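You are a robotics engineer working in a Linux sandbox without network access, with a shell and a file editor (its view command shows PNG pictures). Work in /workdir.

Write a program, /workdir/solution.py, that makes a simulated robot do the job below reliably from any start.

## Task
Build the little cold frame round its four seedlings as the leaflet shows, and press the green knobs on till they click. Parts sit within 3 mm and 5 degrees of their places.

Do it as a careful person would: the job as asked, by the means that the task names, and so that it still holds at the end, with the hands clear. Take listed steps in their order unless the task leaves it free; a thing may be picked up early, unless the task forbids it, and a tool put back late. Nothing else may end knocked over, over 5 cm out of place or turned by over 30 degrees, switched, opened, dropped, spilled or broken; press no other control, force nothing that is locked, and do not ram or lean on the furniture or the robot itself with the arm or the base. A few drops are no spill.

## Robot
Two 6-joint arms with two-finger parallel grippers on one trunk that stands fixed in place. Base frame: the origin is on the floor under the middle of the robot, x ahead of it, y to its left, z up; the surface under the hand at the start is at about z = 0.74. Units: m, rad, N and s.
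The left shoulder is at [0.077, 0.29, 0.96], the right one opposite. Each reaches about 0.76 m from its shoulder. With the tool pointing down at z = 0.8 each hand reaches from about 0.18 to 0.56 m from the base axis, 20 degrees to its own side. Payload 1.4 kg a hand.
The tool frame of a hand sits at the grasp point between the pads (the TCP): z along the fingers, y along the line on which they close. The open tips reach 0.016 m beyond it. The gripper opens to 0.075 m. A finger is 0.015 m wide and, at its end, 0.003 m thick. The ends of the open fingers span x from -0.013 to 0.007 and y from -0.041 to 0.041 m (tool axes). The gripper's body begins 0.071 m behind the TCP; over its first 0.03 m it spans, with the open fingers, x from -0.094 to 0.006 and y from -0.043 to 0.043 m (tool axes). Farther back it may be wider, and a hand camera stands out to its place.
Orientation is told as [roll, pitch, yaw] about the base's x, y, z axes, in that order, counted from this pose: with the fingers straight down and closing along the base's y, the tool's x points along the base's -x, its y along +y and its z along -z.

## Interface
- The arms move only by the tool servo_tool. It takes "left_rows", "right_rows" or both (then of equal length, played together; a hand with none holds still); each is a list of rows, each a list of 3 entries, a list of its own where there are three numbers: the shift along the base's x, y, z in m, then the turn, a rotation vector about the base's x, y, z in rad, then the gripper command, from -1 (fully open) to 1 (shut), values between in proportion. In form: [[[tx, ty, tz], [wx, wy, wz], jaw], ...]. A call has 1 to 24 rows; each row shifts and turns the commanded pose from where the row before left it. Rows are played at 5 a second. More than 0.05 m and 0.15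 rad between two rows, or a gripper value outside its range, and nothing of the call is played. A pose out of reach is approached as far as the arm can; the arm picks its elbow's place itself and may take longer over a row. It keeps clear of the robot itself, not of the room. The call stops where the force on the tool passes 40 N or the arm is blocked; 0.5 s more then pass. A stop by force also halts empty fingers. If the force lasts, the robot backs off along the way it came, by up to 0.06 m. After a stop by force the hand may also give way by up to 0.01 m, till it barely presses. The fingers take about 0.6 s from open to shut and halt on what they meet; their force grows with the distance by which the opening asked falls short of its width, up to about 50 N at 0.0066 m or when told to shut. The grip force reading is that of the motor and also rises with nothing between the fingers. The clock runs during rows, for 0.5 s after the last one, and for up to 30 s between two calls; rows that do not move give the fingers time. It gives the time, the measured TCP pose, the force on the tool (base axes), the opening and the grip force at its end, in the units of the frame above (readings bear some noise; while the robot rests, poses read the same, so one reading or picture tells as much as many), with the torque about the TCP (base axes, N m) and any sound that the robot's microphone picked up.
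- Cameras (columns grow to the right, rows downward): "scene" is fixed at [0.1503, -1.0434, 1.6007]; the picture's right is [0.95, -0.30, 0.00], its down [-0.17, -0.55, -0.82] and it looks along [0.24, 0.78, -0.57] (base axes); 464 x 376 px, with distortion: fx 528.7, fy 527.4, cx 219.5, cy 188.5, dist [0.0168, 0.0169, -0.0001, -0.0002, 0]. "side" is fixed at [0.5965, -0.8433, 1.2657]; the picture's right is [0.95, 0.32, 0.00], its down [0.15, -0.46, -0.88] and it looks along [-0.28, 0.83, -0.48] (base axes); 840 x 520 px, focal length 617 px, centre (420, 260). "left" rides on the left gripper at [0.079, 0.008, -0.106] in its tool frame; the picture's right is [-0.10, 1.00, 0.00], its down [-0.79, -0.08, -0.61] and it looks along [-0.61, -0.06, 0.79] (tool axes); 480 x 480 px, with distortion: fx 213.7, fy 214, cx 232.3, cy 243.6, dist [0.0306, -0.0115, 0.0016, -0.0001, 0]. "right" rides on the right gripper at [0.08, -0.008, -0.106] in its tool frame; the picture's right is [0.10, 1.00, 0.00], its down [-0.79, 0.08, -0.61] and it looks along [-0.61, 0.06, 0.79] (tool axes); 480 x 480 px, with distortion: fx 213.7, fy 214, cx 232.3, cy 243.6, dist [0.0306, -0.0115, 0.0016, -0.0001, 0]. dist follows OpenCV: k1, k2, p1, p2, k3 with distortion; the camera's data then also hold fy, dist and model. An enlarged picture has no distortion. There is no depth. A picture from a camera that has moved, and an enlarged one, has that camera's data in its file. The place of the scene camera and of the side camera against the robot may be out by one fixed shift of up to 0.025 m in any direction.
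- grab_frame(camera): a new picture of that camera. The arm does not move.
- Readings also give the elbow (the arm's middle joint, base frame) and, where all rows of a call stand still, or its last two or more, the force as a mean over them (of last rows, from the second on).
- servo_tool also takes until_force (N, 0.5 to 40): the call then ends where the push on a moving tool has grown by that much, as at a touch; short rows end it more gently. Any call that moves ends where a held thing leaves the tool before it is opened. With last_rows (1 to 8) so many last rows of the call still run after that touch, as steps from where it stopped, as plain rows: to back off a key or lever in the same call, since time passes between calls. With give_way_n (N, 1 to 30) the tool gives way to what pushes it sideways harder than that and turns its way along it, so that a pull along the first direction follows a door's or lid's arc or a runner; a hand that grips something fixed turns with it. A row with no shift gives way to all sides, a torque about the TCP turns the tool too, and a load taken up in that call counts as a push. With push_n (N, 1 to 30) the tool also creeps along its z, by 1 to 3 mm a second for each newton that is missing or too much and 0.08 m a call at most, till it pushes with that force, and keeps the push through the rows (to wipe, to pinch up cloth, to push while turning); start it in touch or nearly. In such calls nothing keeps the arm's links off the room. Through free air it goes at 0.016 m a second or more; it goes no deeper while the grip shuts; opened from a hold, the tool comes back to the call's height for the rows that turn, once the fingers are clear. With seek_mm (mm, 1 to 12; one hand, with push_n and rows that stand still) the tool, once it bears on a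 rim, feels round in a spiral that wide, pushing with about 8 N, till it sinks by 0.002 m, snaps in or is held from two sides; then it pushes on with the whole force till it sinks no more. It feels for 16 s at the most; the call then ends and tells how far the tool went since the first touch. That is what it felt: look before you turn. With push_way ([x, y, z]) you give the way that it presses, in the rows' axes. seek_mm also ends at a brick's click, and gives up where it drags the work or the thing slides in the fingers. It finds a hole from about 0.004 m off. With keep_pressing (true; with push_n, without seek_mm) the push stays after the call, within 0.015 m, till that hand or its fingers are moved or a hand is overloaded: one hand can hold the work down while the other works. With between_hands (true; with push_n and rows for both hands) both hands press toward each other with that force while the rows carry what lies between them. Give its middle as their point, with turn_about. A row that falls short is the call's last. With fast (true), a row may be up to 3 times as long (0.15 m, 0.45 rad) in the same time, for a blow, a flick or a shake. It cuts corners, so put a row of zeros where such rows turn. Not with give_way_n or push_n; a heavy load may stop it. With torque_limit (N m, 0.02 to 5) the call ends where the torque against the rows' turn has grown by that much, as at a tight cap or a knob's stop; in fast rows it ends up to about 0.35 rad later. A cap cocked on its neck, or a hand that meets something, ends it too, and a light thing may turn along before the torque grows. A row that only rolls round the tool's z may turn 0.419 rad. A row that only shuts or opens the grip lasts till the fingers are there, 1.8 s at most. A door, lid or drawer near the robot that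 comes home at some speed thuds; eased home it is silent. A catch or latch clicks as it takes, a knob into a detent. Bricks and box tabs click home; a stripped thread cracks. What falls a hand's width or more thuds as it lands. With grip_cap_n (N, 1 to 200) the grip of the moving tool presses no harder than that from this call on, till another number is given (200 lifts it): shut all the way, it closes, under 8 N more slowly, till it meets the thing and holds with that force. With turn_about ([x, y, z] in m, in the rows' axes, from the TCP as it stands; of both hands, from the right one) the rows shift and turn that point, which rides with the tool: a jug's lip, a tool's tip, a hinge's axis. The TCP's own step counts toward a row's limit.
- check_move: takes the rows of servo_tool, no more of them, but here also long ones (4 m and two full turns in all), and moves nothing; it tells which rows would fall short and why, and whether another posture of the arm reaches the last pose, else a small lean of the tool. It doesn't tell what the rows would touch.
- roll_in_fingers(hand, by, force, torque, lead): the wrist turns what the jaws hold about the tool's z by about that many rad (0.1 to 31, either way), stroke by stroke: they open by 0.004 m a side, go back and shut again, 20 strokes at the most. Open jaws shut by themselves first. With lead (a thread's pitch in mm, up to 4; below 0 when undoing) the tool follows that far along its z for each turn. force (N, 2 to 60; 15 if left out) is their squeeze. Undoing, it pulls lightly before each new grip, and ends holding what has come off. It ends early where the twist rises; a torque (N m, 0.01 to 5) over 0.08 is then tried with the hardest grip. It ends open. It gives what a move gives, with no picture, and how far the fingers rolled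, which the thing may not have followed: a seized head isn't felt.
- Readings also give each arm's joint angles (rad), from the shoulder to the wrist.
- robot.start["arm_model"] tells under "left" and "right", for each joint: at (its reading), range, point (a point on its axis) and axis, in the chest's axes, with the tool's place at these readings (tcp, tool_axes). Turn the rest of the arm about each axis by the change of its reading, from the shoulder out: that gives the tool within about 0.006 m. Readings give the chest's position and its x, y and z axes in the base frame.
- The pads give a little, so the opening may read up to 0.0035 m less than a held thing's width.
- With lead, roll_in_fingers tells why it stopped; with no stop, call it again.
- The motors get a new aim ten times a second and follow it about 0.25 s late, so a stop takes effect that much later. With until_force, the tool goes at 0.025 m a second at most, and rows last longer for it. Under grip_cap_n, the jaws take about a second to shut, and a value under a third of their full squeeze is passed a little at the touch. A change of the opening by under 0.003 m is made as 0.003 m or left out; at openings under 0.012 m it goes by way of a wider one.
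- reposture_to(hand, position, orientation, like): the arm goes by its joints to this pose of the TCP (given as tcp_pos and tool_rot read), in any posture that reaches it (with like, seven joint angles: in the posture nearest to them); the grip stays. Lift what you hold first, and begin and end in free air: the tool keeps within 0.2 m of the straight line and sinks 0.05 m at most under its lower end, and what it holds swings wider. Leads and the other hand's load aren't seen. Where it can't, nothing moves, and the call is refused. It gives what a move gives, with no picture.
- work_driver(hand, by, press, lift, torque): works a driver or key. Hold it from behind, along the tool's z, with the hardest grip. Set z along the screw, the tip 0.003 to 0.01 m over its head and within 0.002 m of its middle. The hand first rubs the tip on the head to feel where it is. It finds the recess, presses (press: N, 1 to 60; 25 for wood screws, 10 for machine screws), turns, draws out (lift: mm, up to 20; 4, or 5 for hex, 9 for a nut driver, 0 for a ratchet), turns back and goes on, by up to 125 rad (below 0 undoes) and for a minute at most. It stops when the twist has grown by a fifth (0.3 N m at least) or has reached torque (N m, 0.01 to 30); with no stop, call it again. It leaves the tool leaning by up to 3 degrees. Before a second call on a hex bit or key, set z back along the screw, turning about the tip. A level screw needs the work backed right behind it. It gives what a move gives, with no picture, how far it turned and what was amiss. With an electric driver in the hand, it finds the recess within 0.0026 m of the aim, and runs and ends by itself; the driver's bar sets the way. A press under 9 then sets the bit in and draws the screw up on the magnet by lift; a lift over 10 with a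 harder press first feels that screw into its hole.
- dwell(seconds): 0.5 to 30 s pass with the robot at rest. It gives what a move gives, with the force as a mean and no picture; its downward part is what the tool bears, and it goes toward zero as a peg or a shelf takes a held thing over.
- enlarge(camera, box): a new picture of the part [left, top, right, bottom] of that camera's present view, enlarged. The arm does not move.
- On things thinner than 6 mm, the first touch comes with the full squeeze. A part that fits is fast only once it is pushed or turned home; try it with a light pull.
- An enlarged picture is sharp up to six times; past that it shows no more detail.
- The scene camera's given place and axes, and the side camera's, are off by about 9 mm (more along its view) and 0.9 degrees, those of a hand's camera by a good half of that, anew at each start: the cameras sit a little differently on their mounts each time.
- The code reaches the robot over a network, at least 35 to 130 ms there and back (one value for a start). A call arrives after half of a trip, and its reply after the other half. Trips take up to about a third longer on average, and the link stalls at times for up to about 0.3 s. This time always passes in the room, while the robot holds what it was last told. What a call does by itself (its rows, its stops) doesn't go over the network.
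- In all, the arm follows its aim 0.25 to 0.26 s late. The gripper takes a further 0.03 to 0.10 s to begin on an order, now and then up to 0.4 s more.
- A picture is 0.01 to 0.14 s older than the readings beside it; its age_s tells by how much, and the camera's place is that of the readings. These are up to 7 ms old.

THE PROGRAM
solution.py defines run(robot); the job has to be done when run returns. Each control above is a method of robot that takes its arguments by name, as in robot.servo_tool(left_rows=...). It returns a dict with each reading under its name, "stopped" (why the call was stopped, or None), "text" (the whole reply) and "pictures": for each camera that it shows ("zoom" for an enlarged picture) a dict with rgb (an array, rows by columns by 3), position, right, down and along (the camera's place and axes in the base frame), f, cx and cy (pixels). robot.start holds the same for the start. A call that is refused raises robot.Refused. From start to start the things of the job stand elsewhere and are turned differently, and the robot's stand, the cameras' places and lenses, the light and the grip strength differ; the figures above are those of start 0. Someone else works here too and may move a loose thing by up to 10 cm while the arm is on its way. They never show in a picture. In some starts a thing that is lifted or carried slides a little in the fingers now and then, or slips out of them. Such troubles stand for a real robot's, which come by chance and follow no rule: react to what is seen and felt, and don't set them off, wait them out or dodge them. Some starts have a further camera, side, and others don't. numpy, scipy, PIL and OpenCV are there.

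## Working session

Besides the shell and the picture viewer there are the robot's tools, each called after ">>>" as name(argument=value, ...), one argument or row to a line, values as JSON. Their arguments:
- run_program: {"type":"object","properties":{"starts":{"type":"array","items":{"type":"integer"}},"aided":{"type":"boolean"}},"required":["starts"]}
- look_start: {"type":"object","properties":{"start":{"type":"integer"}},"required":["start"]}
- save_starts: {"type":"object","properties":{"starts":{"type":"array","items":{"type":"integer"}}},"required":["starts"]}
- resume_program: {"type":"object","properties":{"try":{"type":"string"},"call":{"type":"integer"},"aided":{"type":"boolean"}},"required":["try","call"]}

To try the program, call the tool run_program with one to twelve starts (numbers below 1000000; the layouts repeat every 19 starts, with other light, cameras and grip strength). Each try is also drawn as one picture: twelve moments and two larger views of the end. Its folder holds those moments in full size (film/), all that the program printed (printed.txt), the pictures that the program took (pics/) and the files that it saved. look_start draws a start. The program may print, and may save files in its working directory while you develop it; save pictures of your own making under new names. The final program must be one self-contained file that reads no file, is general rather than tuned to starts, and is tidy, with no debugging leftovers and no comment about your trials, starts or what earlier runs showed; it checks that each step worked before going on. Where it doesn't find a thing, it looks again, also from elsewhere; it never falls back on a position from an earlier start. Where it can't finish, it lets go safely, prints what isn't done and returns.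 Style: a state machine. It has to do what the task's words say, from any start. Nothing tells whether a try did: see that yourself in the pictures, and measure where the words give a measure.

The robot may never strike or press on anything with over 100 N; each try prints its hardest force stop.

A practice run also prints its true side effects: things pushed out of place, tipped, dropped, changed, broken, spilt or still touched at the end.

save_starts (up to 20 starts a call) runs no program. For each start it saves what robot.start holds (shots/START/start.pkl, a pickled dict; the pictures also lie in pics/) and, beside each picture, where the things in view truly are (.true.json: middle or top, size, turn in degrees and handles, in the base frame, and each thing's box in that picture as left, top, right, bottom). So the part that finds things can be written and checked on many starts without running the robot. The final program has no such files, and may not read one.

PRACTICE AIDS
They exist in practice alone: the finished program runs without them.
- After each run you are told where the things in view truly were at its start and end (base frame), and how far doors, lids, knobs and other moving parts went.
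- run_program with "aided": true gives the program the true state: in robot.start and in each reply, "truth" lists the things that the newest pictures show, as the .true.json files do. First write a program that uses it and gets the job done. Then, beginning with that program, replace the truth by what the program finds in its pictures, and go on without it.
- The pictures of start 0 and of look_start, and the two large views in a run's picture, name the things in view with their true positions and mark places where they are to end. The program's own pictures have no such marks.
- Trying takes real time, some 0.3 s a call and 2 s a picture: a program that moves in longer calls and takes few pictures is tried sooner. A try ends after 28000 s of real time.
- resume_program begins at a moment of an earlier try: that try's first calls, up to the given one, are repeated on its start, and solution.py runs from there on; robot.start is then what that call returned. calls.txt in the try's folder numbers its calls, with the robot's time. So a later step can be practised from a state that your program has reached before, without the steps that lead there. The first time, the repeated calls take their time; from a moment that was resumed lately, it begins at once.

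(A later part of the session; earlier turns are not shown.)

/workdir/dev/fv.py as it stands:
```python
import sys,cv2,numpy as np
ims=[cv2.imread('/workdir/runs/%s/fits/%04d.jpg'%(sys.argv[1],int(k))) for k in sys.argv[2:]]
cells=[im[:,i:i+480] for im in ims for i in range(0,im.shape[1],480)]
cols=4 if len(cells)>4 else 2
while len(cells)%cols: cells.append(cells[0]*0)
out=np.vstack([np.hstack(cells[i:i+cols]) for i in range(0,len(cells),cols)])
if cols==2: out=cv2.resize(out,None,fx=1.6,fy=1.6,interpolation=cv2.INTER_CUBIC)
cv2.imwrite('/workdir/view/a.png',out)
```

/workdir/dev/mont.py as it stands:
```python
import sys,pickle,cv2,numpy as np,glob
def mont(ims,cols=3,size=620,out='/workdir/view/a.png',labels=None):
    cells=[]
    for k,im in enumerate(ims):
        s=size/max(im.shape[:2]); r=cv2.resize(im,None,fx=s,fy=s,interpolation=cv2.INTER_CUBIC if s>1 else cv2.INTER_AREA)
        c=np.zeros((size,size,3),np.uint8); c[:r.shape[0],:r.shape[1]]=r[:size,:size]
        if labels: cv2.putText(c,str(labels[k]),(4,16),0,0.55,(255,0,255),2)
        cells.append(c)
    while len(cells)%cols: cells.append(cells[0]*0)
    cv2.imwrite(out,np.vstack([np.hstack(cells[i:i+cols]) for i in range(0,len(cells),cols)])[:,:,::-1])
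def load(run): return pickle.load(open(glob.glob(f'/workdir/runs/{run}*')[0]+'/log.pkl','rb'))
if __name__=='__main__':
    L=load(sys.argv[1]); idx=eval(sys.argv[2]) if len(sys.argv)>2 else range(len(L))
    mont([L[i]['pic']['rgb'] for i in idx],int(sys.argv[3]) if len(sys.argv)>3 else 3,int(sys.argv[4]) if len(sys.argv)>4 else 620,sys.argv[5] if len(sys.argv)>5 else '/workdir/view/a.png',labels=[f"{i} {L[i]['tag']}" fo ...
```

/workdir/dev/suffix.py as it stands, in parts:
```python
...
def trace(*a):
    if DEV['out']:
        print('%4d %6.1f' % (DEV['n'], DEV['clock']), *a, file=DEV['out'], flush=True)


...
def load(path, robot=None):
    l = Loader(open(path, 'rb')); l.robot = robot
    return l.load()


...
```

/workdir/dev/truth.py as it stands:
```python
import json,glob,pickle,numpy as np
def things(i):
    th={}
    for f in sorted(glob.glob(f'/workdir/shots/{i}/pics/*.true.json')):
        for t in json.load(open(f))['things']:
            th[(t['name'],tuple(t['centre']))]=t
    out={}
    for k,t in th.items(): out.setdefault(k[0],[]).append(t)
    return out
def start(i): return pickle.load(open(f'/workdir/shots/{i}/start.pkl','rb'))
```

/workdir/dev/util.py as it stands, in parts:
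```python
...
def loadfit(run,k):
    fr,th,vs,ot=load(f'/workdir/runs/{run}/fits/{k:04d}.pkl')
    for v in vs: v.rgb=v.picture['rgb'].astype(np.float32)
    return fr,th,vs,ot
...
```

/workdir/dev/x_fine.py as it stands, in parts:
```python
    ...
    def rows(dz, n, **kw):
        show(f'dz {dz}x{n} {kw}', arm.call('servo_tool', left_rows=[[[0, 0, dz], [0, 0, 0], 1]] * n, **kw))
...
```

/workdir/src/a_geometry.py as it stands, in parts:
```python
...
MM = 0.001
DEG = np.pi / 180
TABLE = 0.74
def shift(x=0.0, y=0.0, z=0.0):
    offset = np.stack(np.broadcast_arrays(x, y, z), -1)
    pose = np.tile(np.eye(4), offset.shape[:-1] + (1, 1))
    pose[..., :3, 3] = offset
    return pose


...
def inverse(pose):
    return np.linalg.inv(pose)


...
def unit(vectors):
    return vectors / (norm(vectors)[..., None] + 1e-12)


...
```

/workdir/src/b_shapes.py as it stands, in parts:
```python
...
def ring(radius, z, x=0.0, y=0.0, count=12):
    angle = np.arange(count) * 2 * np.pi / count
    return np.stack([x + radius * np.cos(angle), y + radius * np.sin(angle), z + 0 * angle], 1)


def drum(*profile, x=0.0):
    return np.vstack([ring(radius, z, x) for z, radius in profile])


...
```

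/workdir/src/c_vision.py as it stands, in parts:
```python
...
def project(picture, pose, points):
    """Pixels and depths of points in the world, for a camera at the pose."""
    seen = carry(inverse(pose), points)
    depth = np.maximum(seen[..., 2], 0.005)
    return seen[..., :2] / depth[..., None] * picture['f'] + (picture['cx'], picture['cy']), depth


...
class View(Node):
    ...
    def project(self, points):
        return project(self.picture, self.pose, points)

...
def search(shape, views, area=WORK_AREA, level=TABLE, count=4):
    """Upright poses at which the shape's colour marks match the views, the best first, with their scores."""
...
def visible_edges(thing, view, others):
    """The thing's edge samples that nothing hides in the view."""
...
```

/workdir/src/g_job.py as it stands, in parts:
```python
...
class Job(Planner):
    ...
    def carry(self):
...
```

View /workdir/view/a.png

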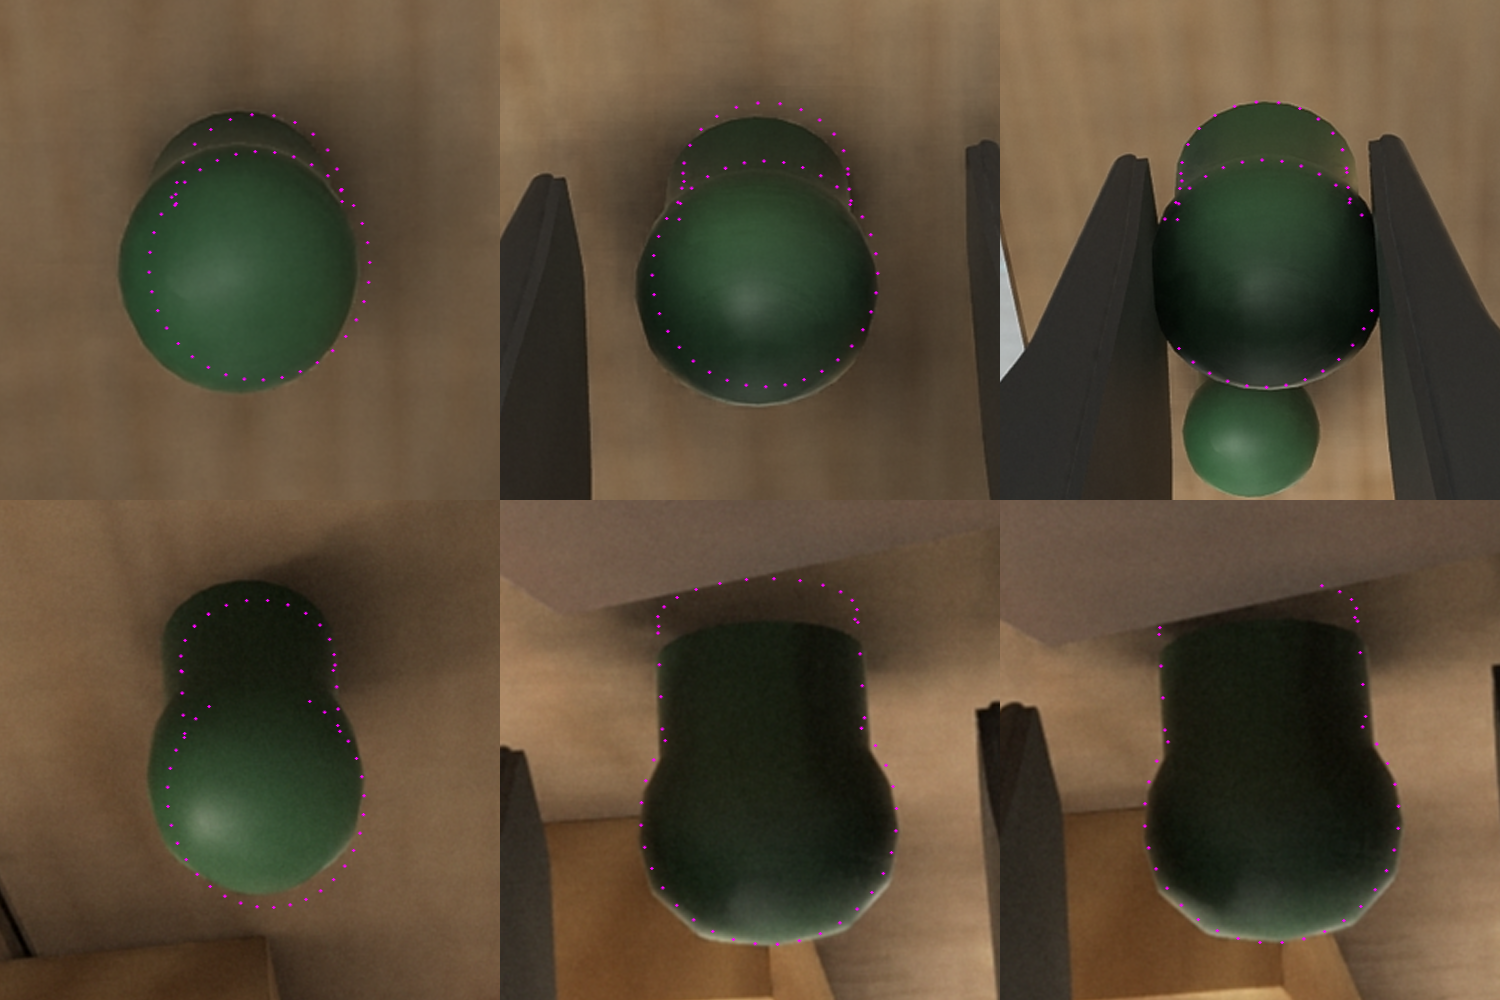

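```bash
cd /workdir/dev; cat > k2.py <<'E'
from util import *
from scipy.optimize import least_squares
items=[]
for g,run,k in [(0,'015_start0',140),(0,'015_start0',141),(0,'015_start0',142),(1,'015_start2',149),(1,'015_start2',150),(1,'015_start2',151)]:
    fr,th,vs,ot=loadfit(run,k)
    t=th[0]; v=vs[0]
    rgb=cv2.GaussianBlur(v.rgb,(0,0),0.7)
    m=((rgb[...,1]+2)/(rgb[...,0]+2)>0.97).astype(np.uint8)&((rgb[...,1]-rgb[...,2])>2).astype(np.uint8)
    c=v.project(carry(t.pose,np.array([[0,0,.014]])))[0][0].astype(int)
    gm=np.full(m.shape,cv2.GC_BGD,np.uint8)
    hull=cv2.convexHull(v.project(carry(t.pose,drum((-4,14),(30,14))*MM))[0].astype(np.int32)); cv2.fillConvexPoly(gm,hull,cv2.GC_PR_BGD)
    gm[(gm==cv2.GC_PR_BGD)&(m>0)]=cv2.GC_PR_FGD
    hull=cv2.convexHull(v.project(carry(t.pose,drum((5,5),(20,5))*MM))[0].astype(np.int32)); cv2.fillConvexPoly(gm,hull,cv2.GC_FGD)
    cv2.grabCut(v.picture['rgb'].copy(),gm,None,np.zeros((1,65)),np.zeros((1,65)),4,cv2.GC_INIT_WITH_MASK)
    fg=((gm==1)|(gm==3)).astype(np.uint8)
    cs=max(cv2.findContours(fg,cv2.RETR_EXTERNAL,cv2.CHAIN_APPROX_NONE)[0],key=len)[:,0].astype(float)
    ctr=cs.mean(0); cs=cs+0.5*unit(cs-ctr)
    items.append((g,v,t,cs[::3]))
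def prof(p):
    r0,z1,r2,z2,r3,z3,r4,z4,r5,z5,z6=p
    return [(0,r0),(z1,r0),(z2,r2),(z3,r3),(z4,r4),(z5,r5),(z6,0.1)]
def sdist(v,pose,pr,pts):
    ds=[]
    for part in (pr[:2],pr[1:]):
        P=np.vstack([ring(r,z,count=64) for z,r in part])*MM
        q=project(v.picture,pose,P)[0]; E=ConvexHull(q).equations
        ds.append((pts@E[:,:2].T+E[:,2]).max(1))
    return np.minimum(*ds)
p0=np.array([8.8,11,10.3,14,10.8,17,9.3,21,5.5,24,25.])
def un(x): return x[:11],x[11:15].reshape(2,2),x[15:].reshape(-1,3)
def f(x):
    p,xy,dh=un(x); r=[]
    for (g,v,t,cs),d in zip(items,dh):
        pose=inverse(shift(*xy[g]*MM,TABLE))@shift(*d*MM)@v.pose
        r.append(sdist(v,pose,prof(p),cs)/0.6)
    return np.concatenate(r+[dh.ravel()/0.3,(p-p0)/3])
x0=np.r_[p0,271.8,160.3,442,176.1,np.zeros(18)]
s=least_squares(f,x0,loss='cauchy',f_scale=1.5)
p,xy,dh=un(s.x); print(np.round(prof(p),2),xy,dh.round(1))
ims=[]
for (g,v,t,cs),d in zip(items,dh):
    pose=inverse(shift(*xy[g]*MM,TABLE))@shift(*d*MM)@v.pose
    im=cv2.resize(v.picture['rgb'],None,fx=3,fy=3,interpolation=cv2.INTER_CUBIC); im=(255*(im/255.)**.6).astype(np.uint8)
    pr=prof(p)
    for part in (pr[:2],pr[1:]):
        q=project(v.picture,pose,np.vstack([ring(r,z,count=64) for z,r in part])*MM)[0]; q=q[ConvexHull(q).vertices]
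        cv2.polylines(im,[((q+.5)*3*8-4).astype(np.int32)],True,(255,0,255),1,cv2.LINE_AA,3)
    c=((cs.mean(0))*3).astype(int); ims.append(cv2.getRectSubPix(im,(560,560),tuple(map(float,c))))
cv2.imwrite('/workdir/view/a.png',np.vstack([np.hstack(ims[:3]),np.hstack(ims[3:])])[...,::-1])
E
python k2.py
```

```text
[[ 0.    8.92]
 [ 9.15  8.92]
 [11.89 10.37]
 [16.01 10.98]
 [20.39 10.  ]
 [24.05  6.42]
 [25.    0.1 ]] [[269.82 160.25]
 [441.68 177.12]] [[-0.   0.2 -0.5]
 [-0.2  0.   0. ]
 [ 0.3 -0.2  0.1]
 [ 0.5 -0.1  0.6]
 [-0.   0.6  0.1]
 [-0.2 -1.1 -0.1]]
```

View /workdir/view/a.png

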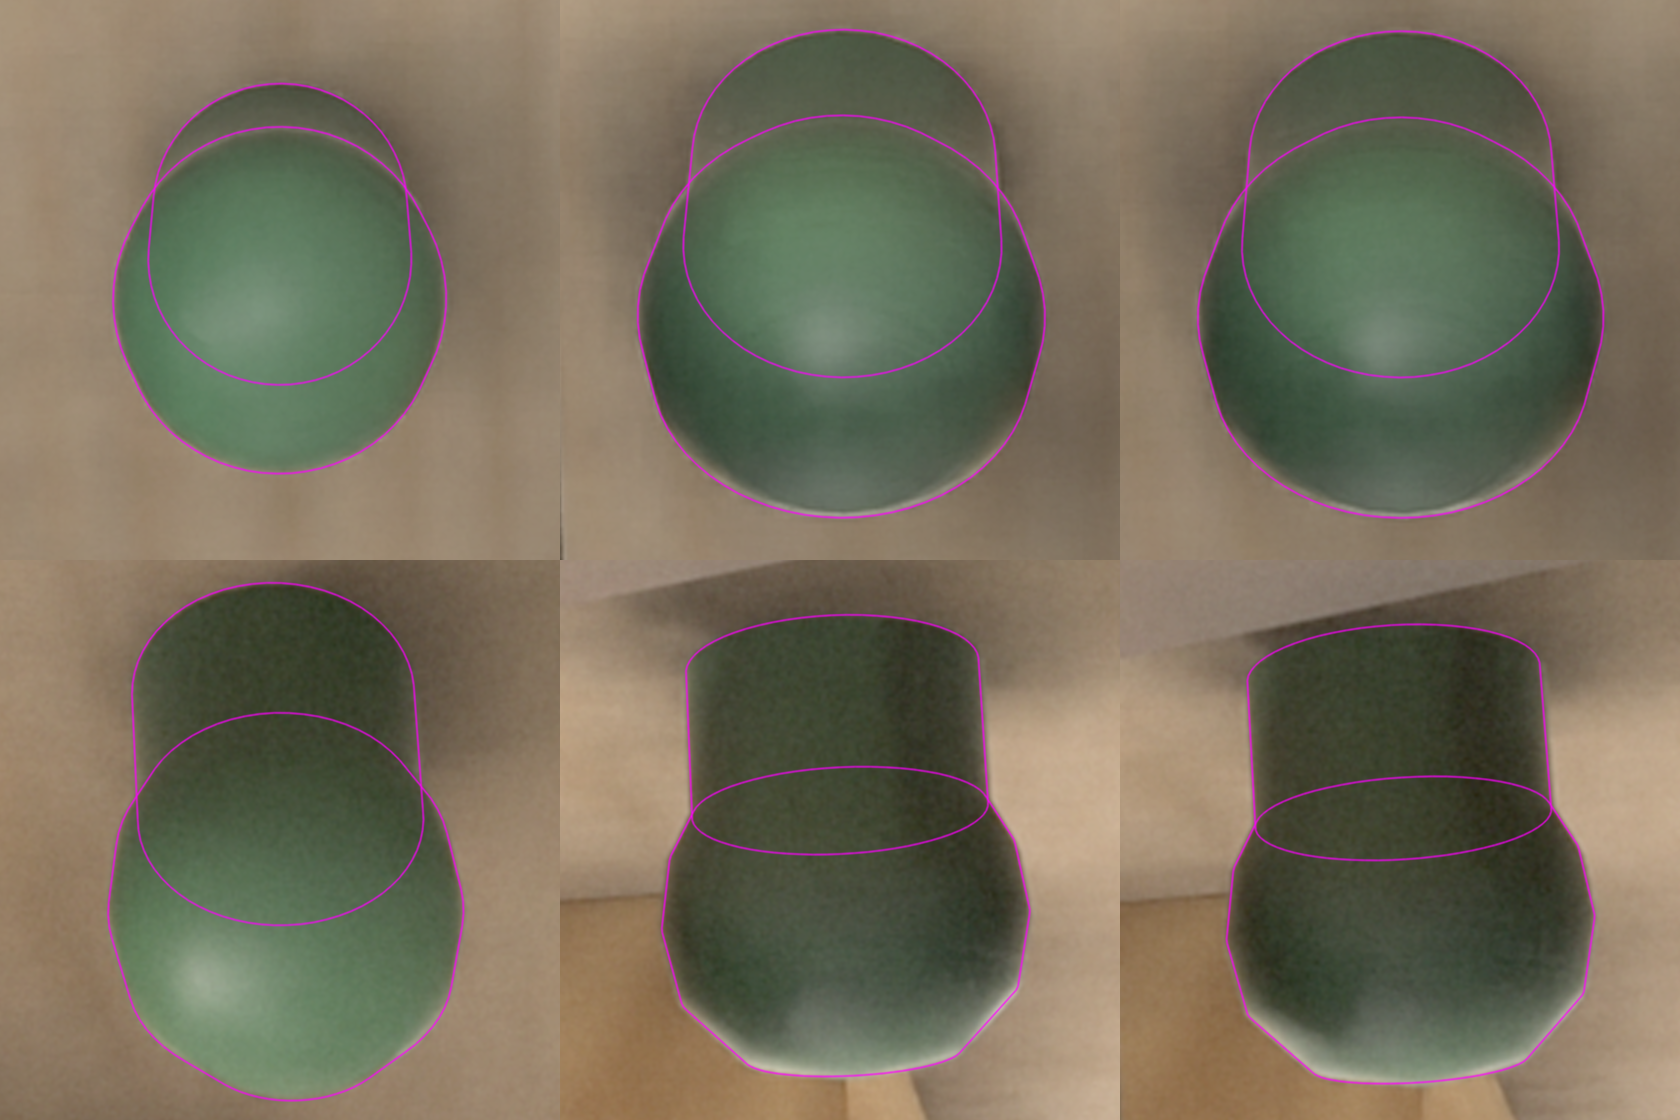

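```bash
cd /workdir/dev; python fv.py 015_start7 126 127 133 134 136 137
```

```text
(no output)
```

View /workdir/view/a.png

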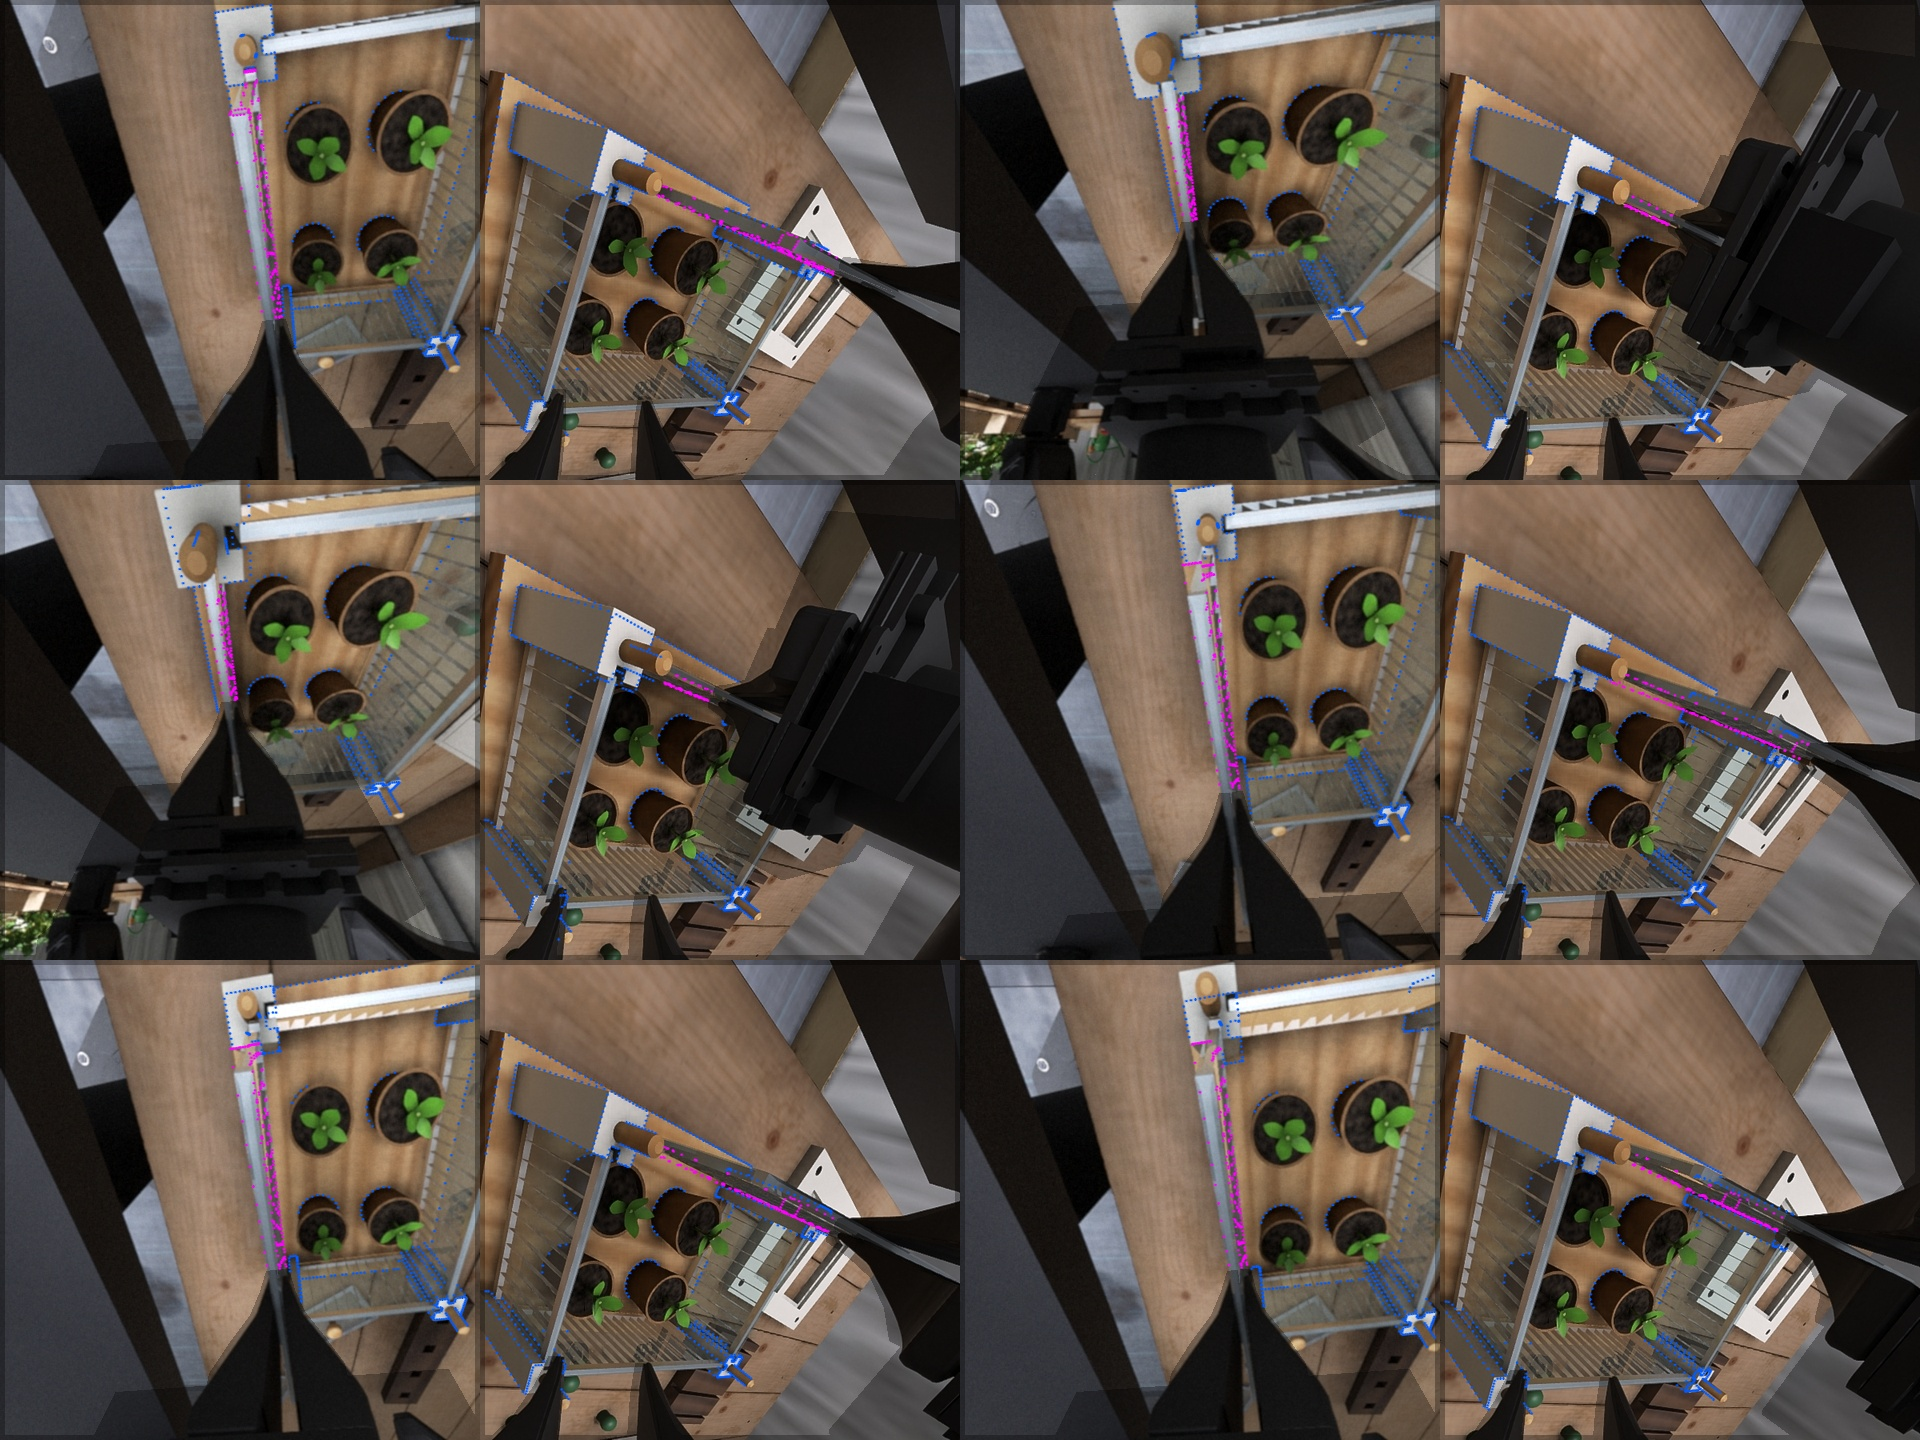

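```bash
cd /workdir/dev; python fv.py 015_start4 108 109; python - <<'E'
from util import *
fr,th,vs,ot=loadfit('015_start4',109)
v=vs[0]; print(v.picture['f'],v.picture['cx'],v.picture['cy'],v.pose[:3,3], th[0].pose[:3,3], len(visible_edges(th[0],v,ot)))
E
```

```text
353.8 207.1 398.5 [ 0.35 -0.15  0.88] [ 0.36 -0.04  0.76] 0
```

View /workdir/view/a.png

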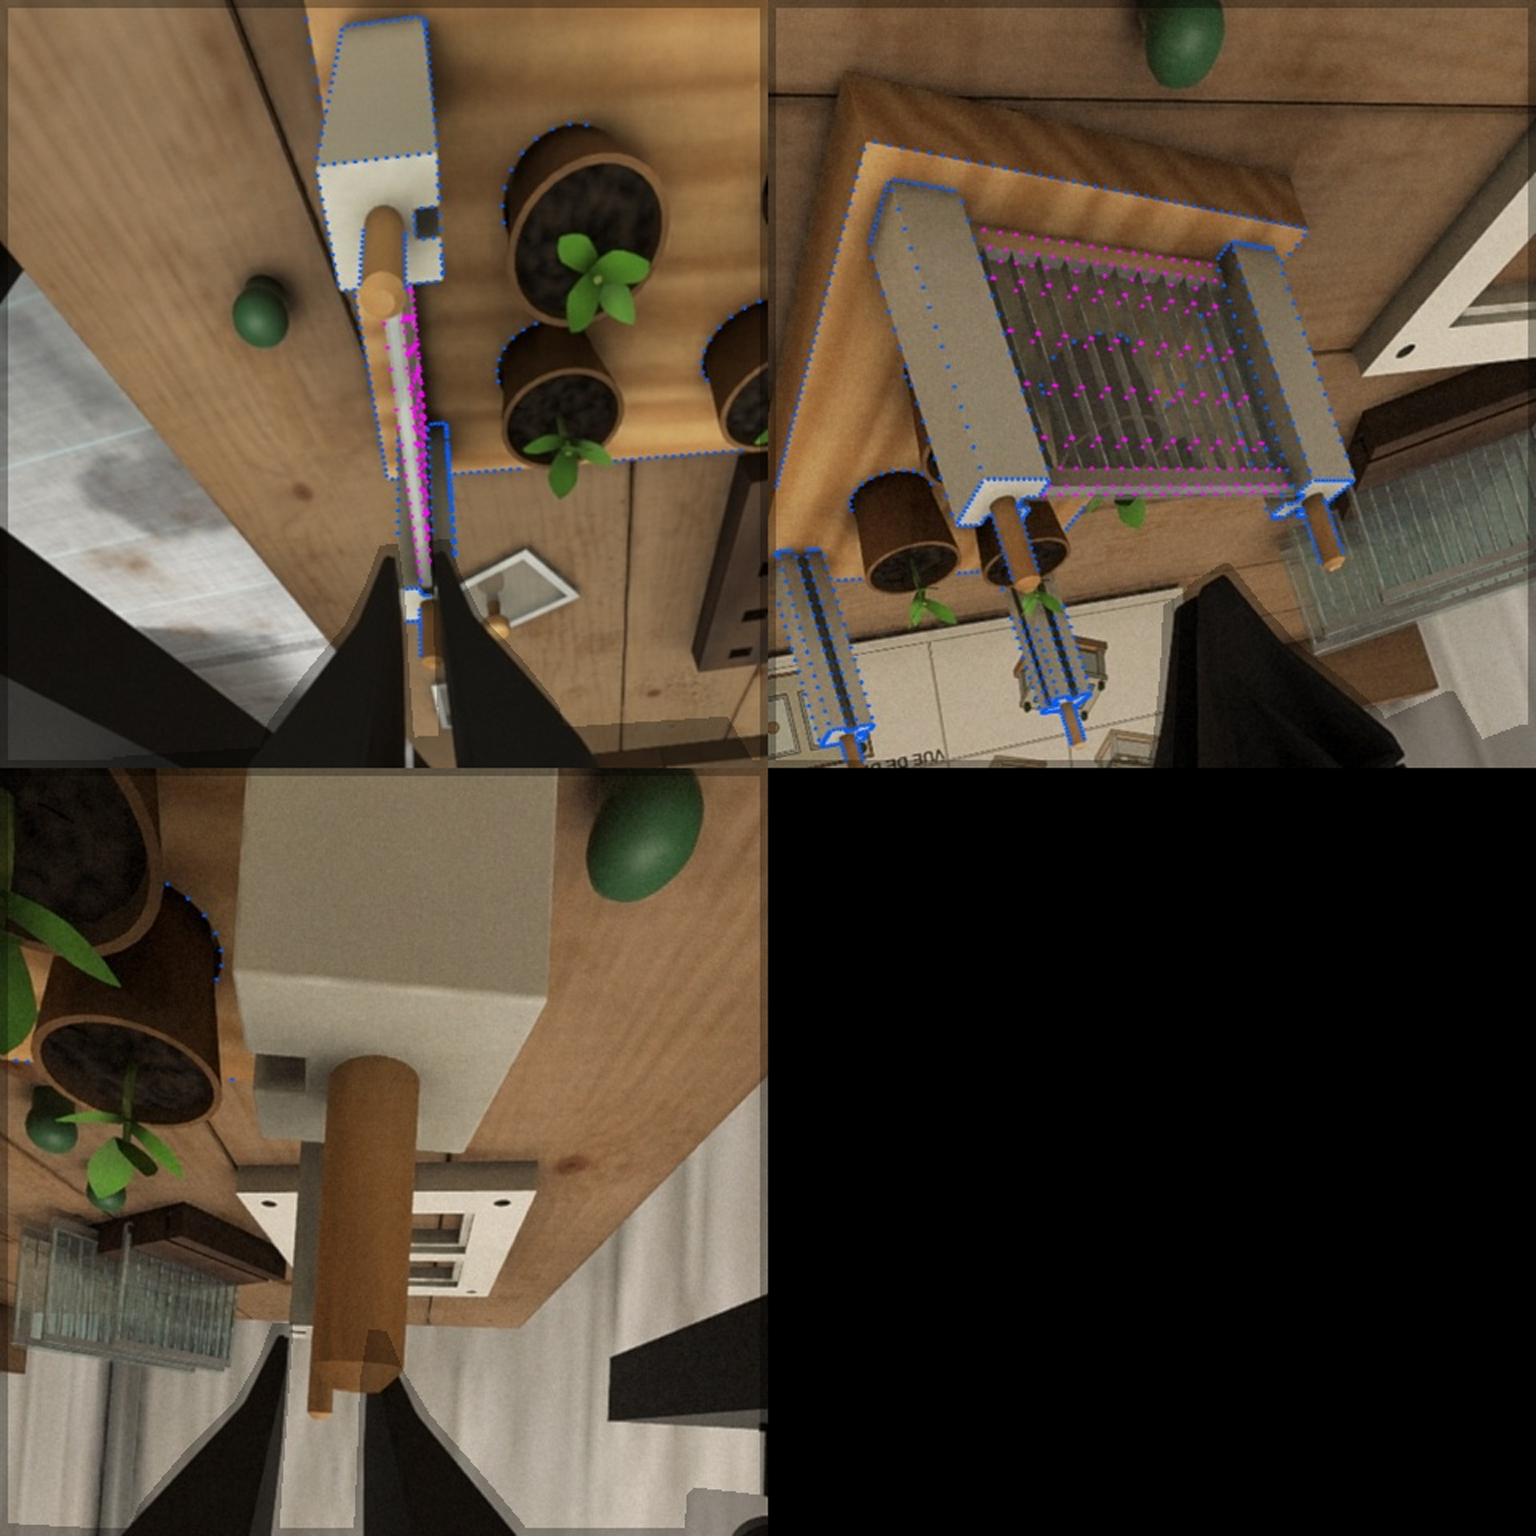

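```bash
cd /workdir/runs; for r in 015_start*; do echo $r; awk '/STATE grasp/{if(k)print k, "calls",$1-n,"seeks",s,"fits",f, v; k=$5" "$6" "$7" tilt "$NF; n=$1; s=0; f=0} /seek_mm/{s++} / fit /{f++} / off /{v=$0; sub(/.*off/,"",v)} END{print k,"calls",$1-n,"seeks",s,"fits",f}' $r/trace.txt | sed -E 's/ +/ /g'; done; grep -h "seek_mm" 015_start*/trace.txt | cut -c1-420 | sed -E 's/ +/ /g' | cut -c80-
```

```text
015_start0
right pot [ tilt 20 calls 34 seeks 1 fits 9 [1.7 0.55 0.23] [-0.04 0.07 0. ] miss 1.8
right pot [ tilt 20 calls 25 seeks 0 fits 7 [0.54 0.72 0.26] [ 0.04 -0.01 -0. ] miss 0.9
right pot [ tilt 30 calls 30 seeks 0 fits 8 [ 1.72 -0.2 0.38] [-0.02 -0.03 -0. ] miss 1.7
right pot [ tilt 50 calls 32 seeks 0 fits 8 [ 1.09 -0.21 0.27] [-0.02 0.05 -0. ] miss 1.1
left post [ tilt 30 calls 30 seeks 1 fits 8 [ 0.45 -0.32 0.28] [-0.09 -0.04 0.33] miss 0.6
right post [ tilt 40 calls 33 seeks 0 fits 8 [-0.14 -0.28 0.35] [-0.02 0.01 0.06] miss 0.3
right post [ tilt 10 calls 27 seeks 0 fits 7 [0.4 0.32 0.27] [-0.22 -0.04 0.2 ] miss 0.5
right post [ tilt 20 calls 33 seeks 0 fits 9 [ 0.15 -0.16 0.12] [-0.19 0.08 0.42] miss 0.3
left short pane tilt 20 calls 12 seeks 0 fits 3 [ 0.15 -0.16 0.12] [-0.19 0.08 0.42] miss 0.3
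left short pane tilt 30 calls 49 seeks 0 fits 12 [-0.12 0.08 -0.26] [-0.42 0.16 -0.23] miss 0.4
left short pane tilt 20 calls 30 seeks 0 fits 8 [-0.61 -0.68 -0.27] [-0.09 0.37 0.27] miss 1.1
left long pane tilt 30 calls 43 seeks 0 fits 10 [-0.26 0.55 -1.49] [-0.35 1.53 -0.21] miss 0.8
left long pane tilt 20 calls 37 seeks 0 fits 10 [-0.53 -0.44 -0.15] [-0.04 0.28 -0.01] miss 0.7
left frame [358.26 tilt 20 calls 29 seeks 0 fits 8 [ 0.57 -0.19 -0.08] [-0.13 0.08 0.08] miss 0.8
left knob [271.83 tilt 0 calls 13 seeks 0 fits 4
015_start2
right pot [ tilt 20 calls 26 seeks 0 fits 7 [-0.1 0.21 0.2 ] [-0.04 0.1 0. ] miss 0.2
right pot [ tilt 20 calls 31 seeks 0 fits 8 [-0.01 0.16 0.15] [ 0.05 -0.03 -0. ] miss 0.2
right pot [ tilt 20 calls 31 seeks 0 fits 8 [0.03 0.23 0.21] [-0.02 0.1 0. ] miss 0.2
right pot [ tilt 40 calls 34 seeks 0 fits 9 [-1.33 -0.1 0.29] [0.03 0.08 0. ] miss 1.3
right post [ tilt 30 calls 28 seeks 0 fits 7 [ 0.28 -0.53 0.32] [ 0.07 -0.16 -0.01] miss 0.6
right post [ tilt 10 calls 35 seeks 0 fits 9 [-0.18 -0.13 0.38] [-0.15 0.02 0.19] miss 0.3
right post [ tilt 20 calls 31 seeks 0 fits 8 [ 0.18 -0.19 0.12] [0.09 0.03 0.35] miss 0.3
right post [ tilt 20 calls 32 seeks 0 fits 8 [-0.09 -0.38 0.21] [-0.09 -0.13 -0.07] miss 0.4
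left short pane tilt 20 calls 41 seeks 0 fits 10 [-0.61 0.16 -0.1 ] [-0.11 0.12 0.01] miss 0.6
left short pane tilt 20 calls 82 seeks 2 fits 21 [ 0.14 0.03 -0.36] [0.01 0.11 0.32] miss 0.4
left long pane tilt 20 calls 46 seeks 0 fits 12 [1.06 0.04 0.05] [ 0.16 -0.32 0.11] miss 1.2
left long pane tilt 10 calls 37 seeks 0 fits 9 [0.72 0.48 0.31] [ 0.1 -0.36 0.3 ] miss 1.3
left frame [271.78 tilt 0 calls 30 seeks 0 fits 8 [-0.22 -0.08 0.64] [ 0.01 -0.15 -0.13] miss 0.5
left knob [442.01 tilt 40 calls 13 seeks 0 fits 3
015_start4
right base [491.44 tilt 20 calls 9 seeks 0 fits 3 
right pot [ tilt 20 calls 23 seeks 0 fits 7 [0.27 0.39 0.22] [ 0.11 -0.05 -0. ] miss 0.5
right pot [ tilt 20 calls 30 seeks 0 fits 8 [0.62 1.51 0.24] [ 0.12 0.11 -0. ] miss 1.6
right pot [ tilt 40 calls 26 seeks 0 fits 8 [1.17 0.75 0.25] [ 0.11 0.08 -0. ] miss 1.4
right pot [ tilt 30 calls 28 seeks 0 fits 8 [ 1.46 -0.41 0.15] [ 0.07 -0.01 -0. ] miss 1.5
right post [ tilt 10 calls 30 seeks 0 fits 8 [0.12 0.19 0.08] [-0.01 -0.06 0. ] miss 0.2
right post [ tilt 40 calls 38 seeks 0 fits 9 [ 0.45 -0.42 0.29] [ 0.2 -0.12 -0.15] miss 0.6
right post [ tilt 20 calls 28 seeks 0 fits 8 [0.45 0.19 0.33] [-0.13 -0.05 -0.42] miss 0.6
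right post [ tilt 30 calls 28 seeks 0 fits 8 [-0.02 -0.38 -0.01] [-0.05 -0.14 -0.05] miss 0.4
left short pane tilt 20 calls 14 seeks 0 fits 4 [-0.02 -0.38 -0.01] [-0.05 -0.14 -0.05] miss 0.4
left short pane tilt 20 calls 56 seeks 1 fits 13 [-0.31 1.08 -0.36] [ 0.03 -0.02 0.08] miss 1.2
right short pane tilt 50 calls 3 seeks 0 fits 1
015_start7
left pot [ tilt 0 calls 25 seeks 0 fits 7 [0.88 0.92 0.34] [0.15 0. 0. ] miss 1.3
right pot [ tilt 20 calls 25 seeks 0 fits 7 [1.48 0.91 0.27] [ 0.16 -0.05 -0. ] miss 1.7
right pot [ tilt 20 calls 26 seeks 0 fits 7 [-0.43 -0.45 0.2 ] [ 0.08 0.02 -0. ] miss 0.6
right pot [ tilt 40 calls 33 seeks 0 fits 8 [0.68 0.6 0.28] [ 0.12 0.02 -0. ] miss 0.9
right post [ tilt 40 calls 36 seeks 0 fits 10 [-0.24 0.29 0.28] [ 0.14 -0.25 -0.13] miss 0.4
right post [ tilt 10 calls 35 seeks 0 fits 9 [0.16 0.06 0.43] [-0.06 0.13 0.24] miss 0.2
right post [ tilt 20 calls 42 seeks 0 fits 10 [-0.2 -0.46 0.17] [-0.03 -0.09 -0.22] miss 0.5
right post [ tilt 10 calls 38 seeks 0 fits 9 [0.09 0.22 0.21] [-0.28 0.2 0.23] miss 0.2
left short pane tilt 20 calls 28 seeks 0 fits 8 [ 0.59 -0.45 -0.35] [-0.06 0.15 0.47] miss 1.1
left short pane tilt 20 calls 33 seeks 0 fits 9 [-0.18 -0.41 -0.16] [-0.36 0.21 0.32] miss 0.8
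left long pane tilt 10 calls 39 seeks 1 fits 10 [-0.49 1.05 -0.14] [ 0.03 -0.3 0.2 ] miss 1.3
left long pane tilt 10 calls 79 seeks 3 fits 21
F [-1.2, 0.5, 2.4] w 43.2 g 8.8 stopped in row 1 (right hand): it sank and bears again, or is held from two ['the right tool went since the first touch: [0.0009, 0.0012, -0.0051]']
 F [1.5, 0.9, 2.2] w 21.3 g 50.1 stopped in row 1 (left hand): it sank and bears again, or is held from two ['the left tool went since the first touch: [0.0007, -0.0008, -0.013]']
 F [0.6, 1.0, 2.1] w 3.0 g 57.1 ['the left tool went since the first touch: [-0.0032, -0.0033, -0.0783]']
 F [-0.3, -1.0, 6.9] w 3.0 g 56.6 ['the left tool went since the first touch: [0.0007, 0.0003, -0.0032]']
 F [-0.5, 0.6, 0.7] w 3.2 g 51.1 
 F [-2.3, -0.1, 6.2] w 3.1 g 53.1 ['the left tool went since the first touch: [0.0, 0.0002, -0.0002]']
 F [-1.3, 0.0, 5.3] w 3.1 g 53.0 ['the left tool went since the first touch: [-0.0026, 0.0008, 0.0004]']
 F [-0.3, 1.4, -0.9] w 3.1 g 53.3 stopped in row 1 (left hand): it sank and bears again, or is held from two ['the left tool went since the first touch: [-0.0026, 0.0046, -0.0056]']
 F [-0.7, -2.8, 3.9] w 3.1 g 52.6 stopped in row 1 (left hand): it sank and bears again, or is held from two ['the left tool went since the first touch: [0.0019, -0.0032, -0.0138]']
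```

```bash
cd /workdir/dev; cat > s1.py <<'E'
from util import *
import re
for run in ['015_start0','015_start2','015_start7','015_start4']:
    for l in open(f'/workdir/runs/{run}/trace.txt'):
        m=re.search(r'fit (\d+) (measure|carry) (\w+ pane|post|frame)',l)
        if 'STATE carry' in l: rows=[]
        if 'STATE release' in l:
            r=np.array(rows); print(run[-6:],kind,side,'n',len(r),'y',r[:,1].round(1)[1:7],'roll',r[:,3].round(1)[1:7],'yaw',r[:,5].round(1)[1:7]) if 'pane' in kind else 0
        if m:
            fr,th,vs,ot=load(f'/workdir/runs/{run}/fits/{int(m.group(1)):04d}.pkl'); t=th[0]; kind=t.kind
            if isinstance(t.parent,Thing) or t.parent is None: continue
            tool=inverse(t.offset)   # tool in thing
            n=tool[:3,1]*np.sign(tool[1,1]) if 'pane' in kind else tool[:3,1]
            side='%+d'%np.sign(vs[0].offset[1,3]) if t.parent is vs[0].parent else '%+d'%np.sign(vs[-1].offset[1,3])
            rows.append([0,tool[1,3]*1000,0,n[2]/DEG,0,n[0]/DEG])
E
python s1.py
```

```text
Traceback (most recent call last):
  File "/workdir/dev/s1.py", line 8, in <module>
    r=np.array(rows); print(run[-6:],kind,side,'n',len(r),'y',r[:,1].round(1)[1:7],'roll',r[:,3].round(1)[1:7],'yaw',r[:,5].round(1)[1:7]) if 'pane' in kind else 0
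                                                                                                                                                        ^^^^
NameError: name 'kind' is not defined
```

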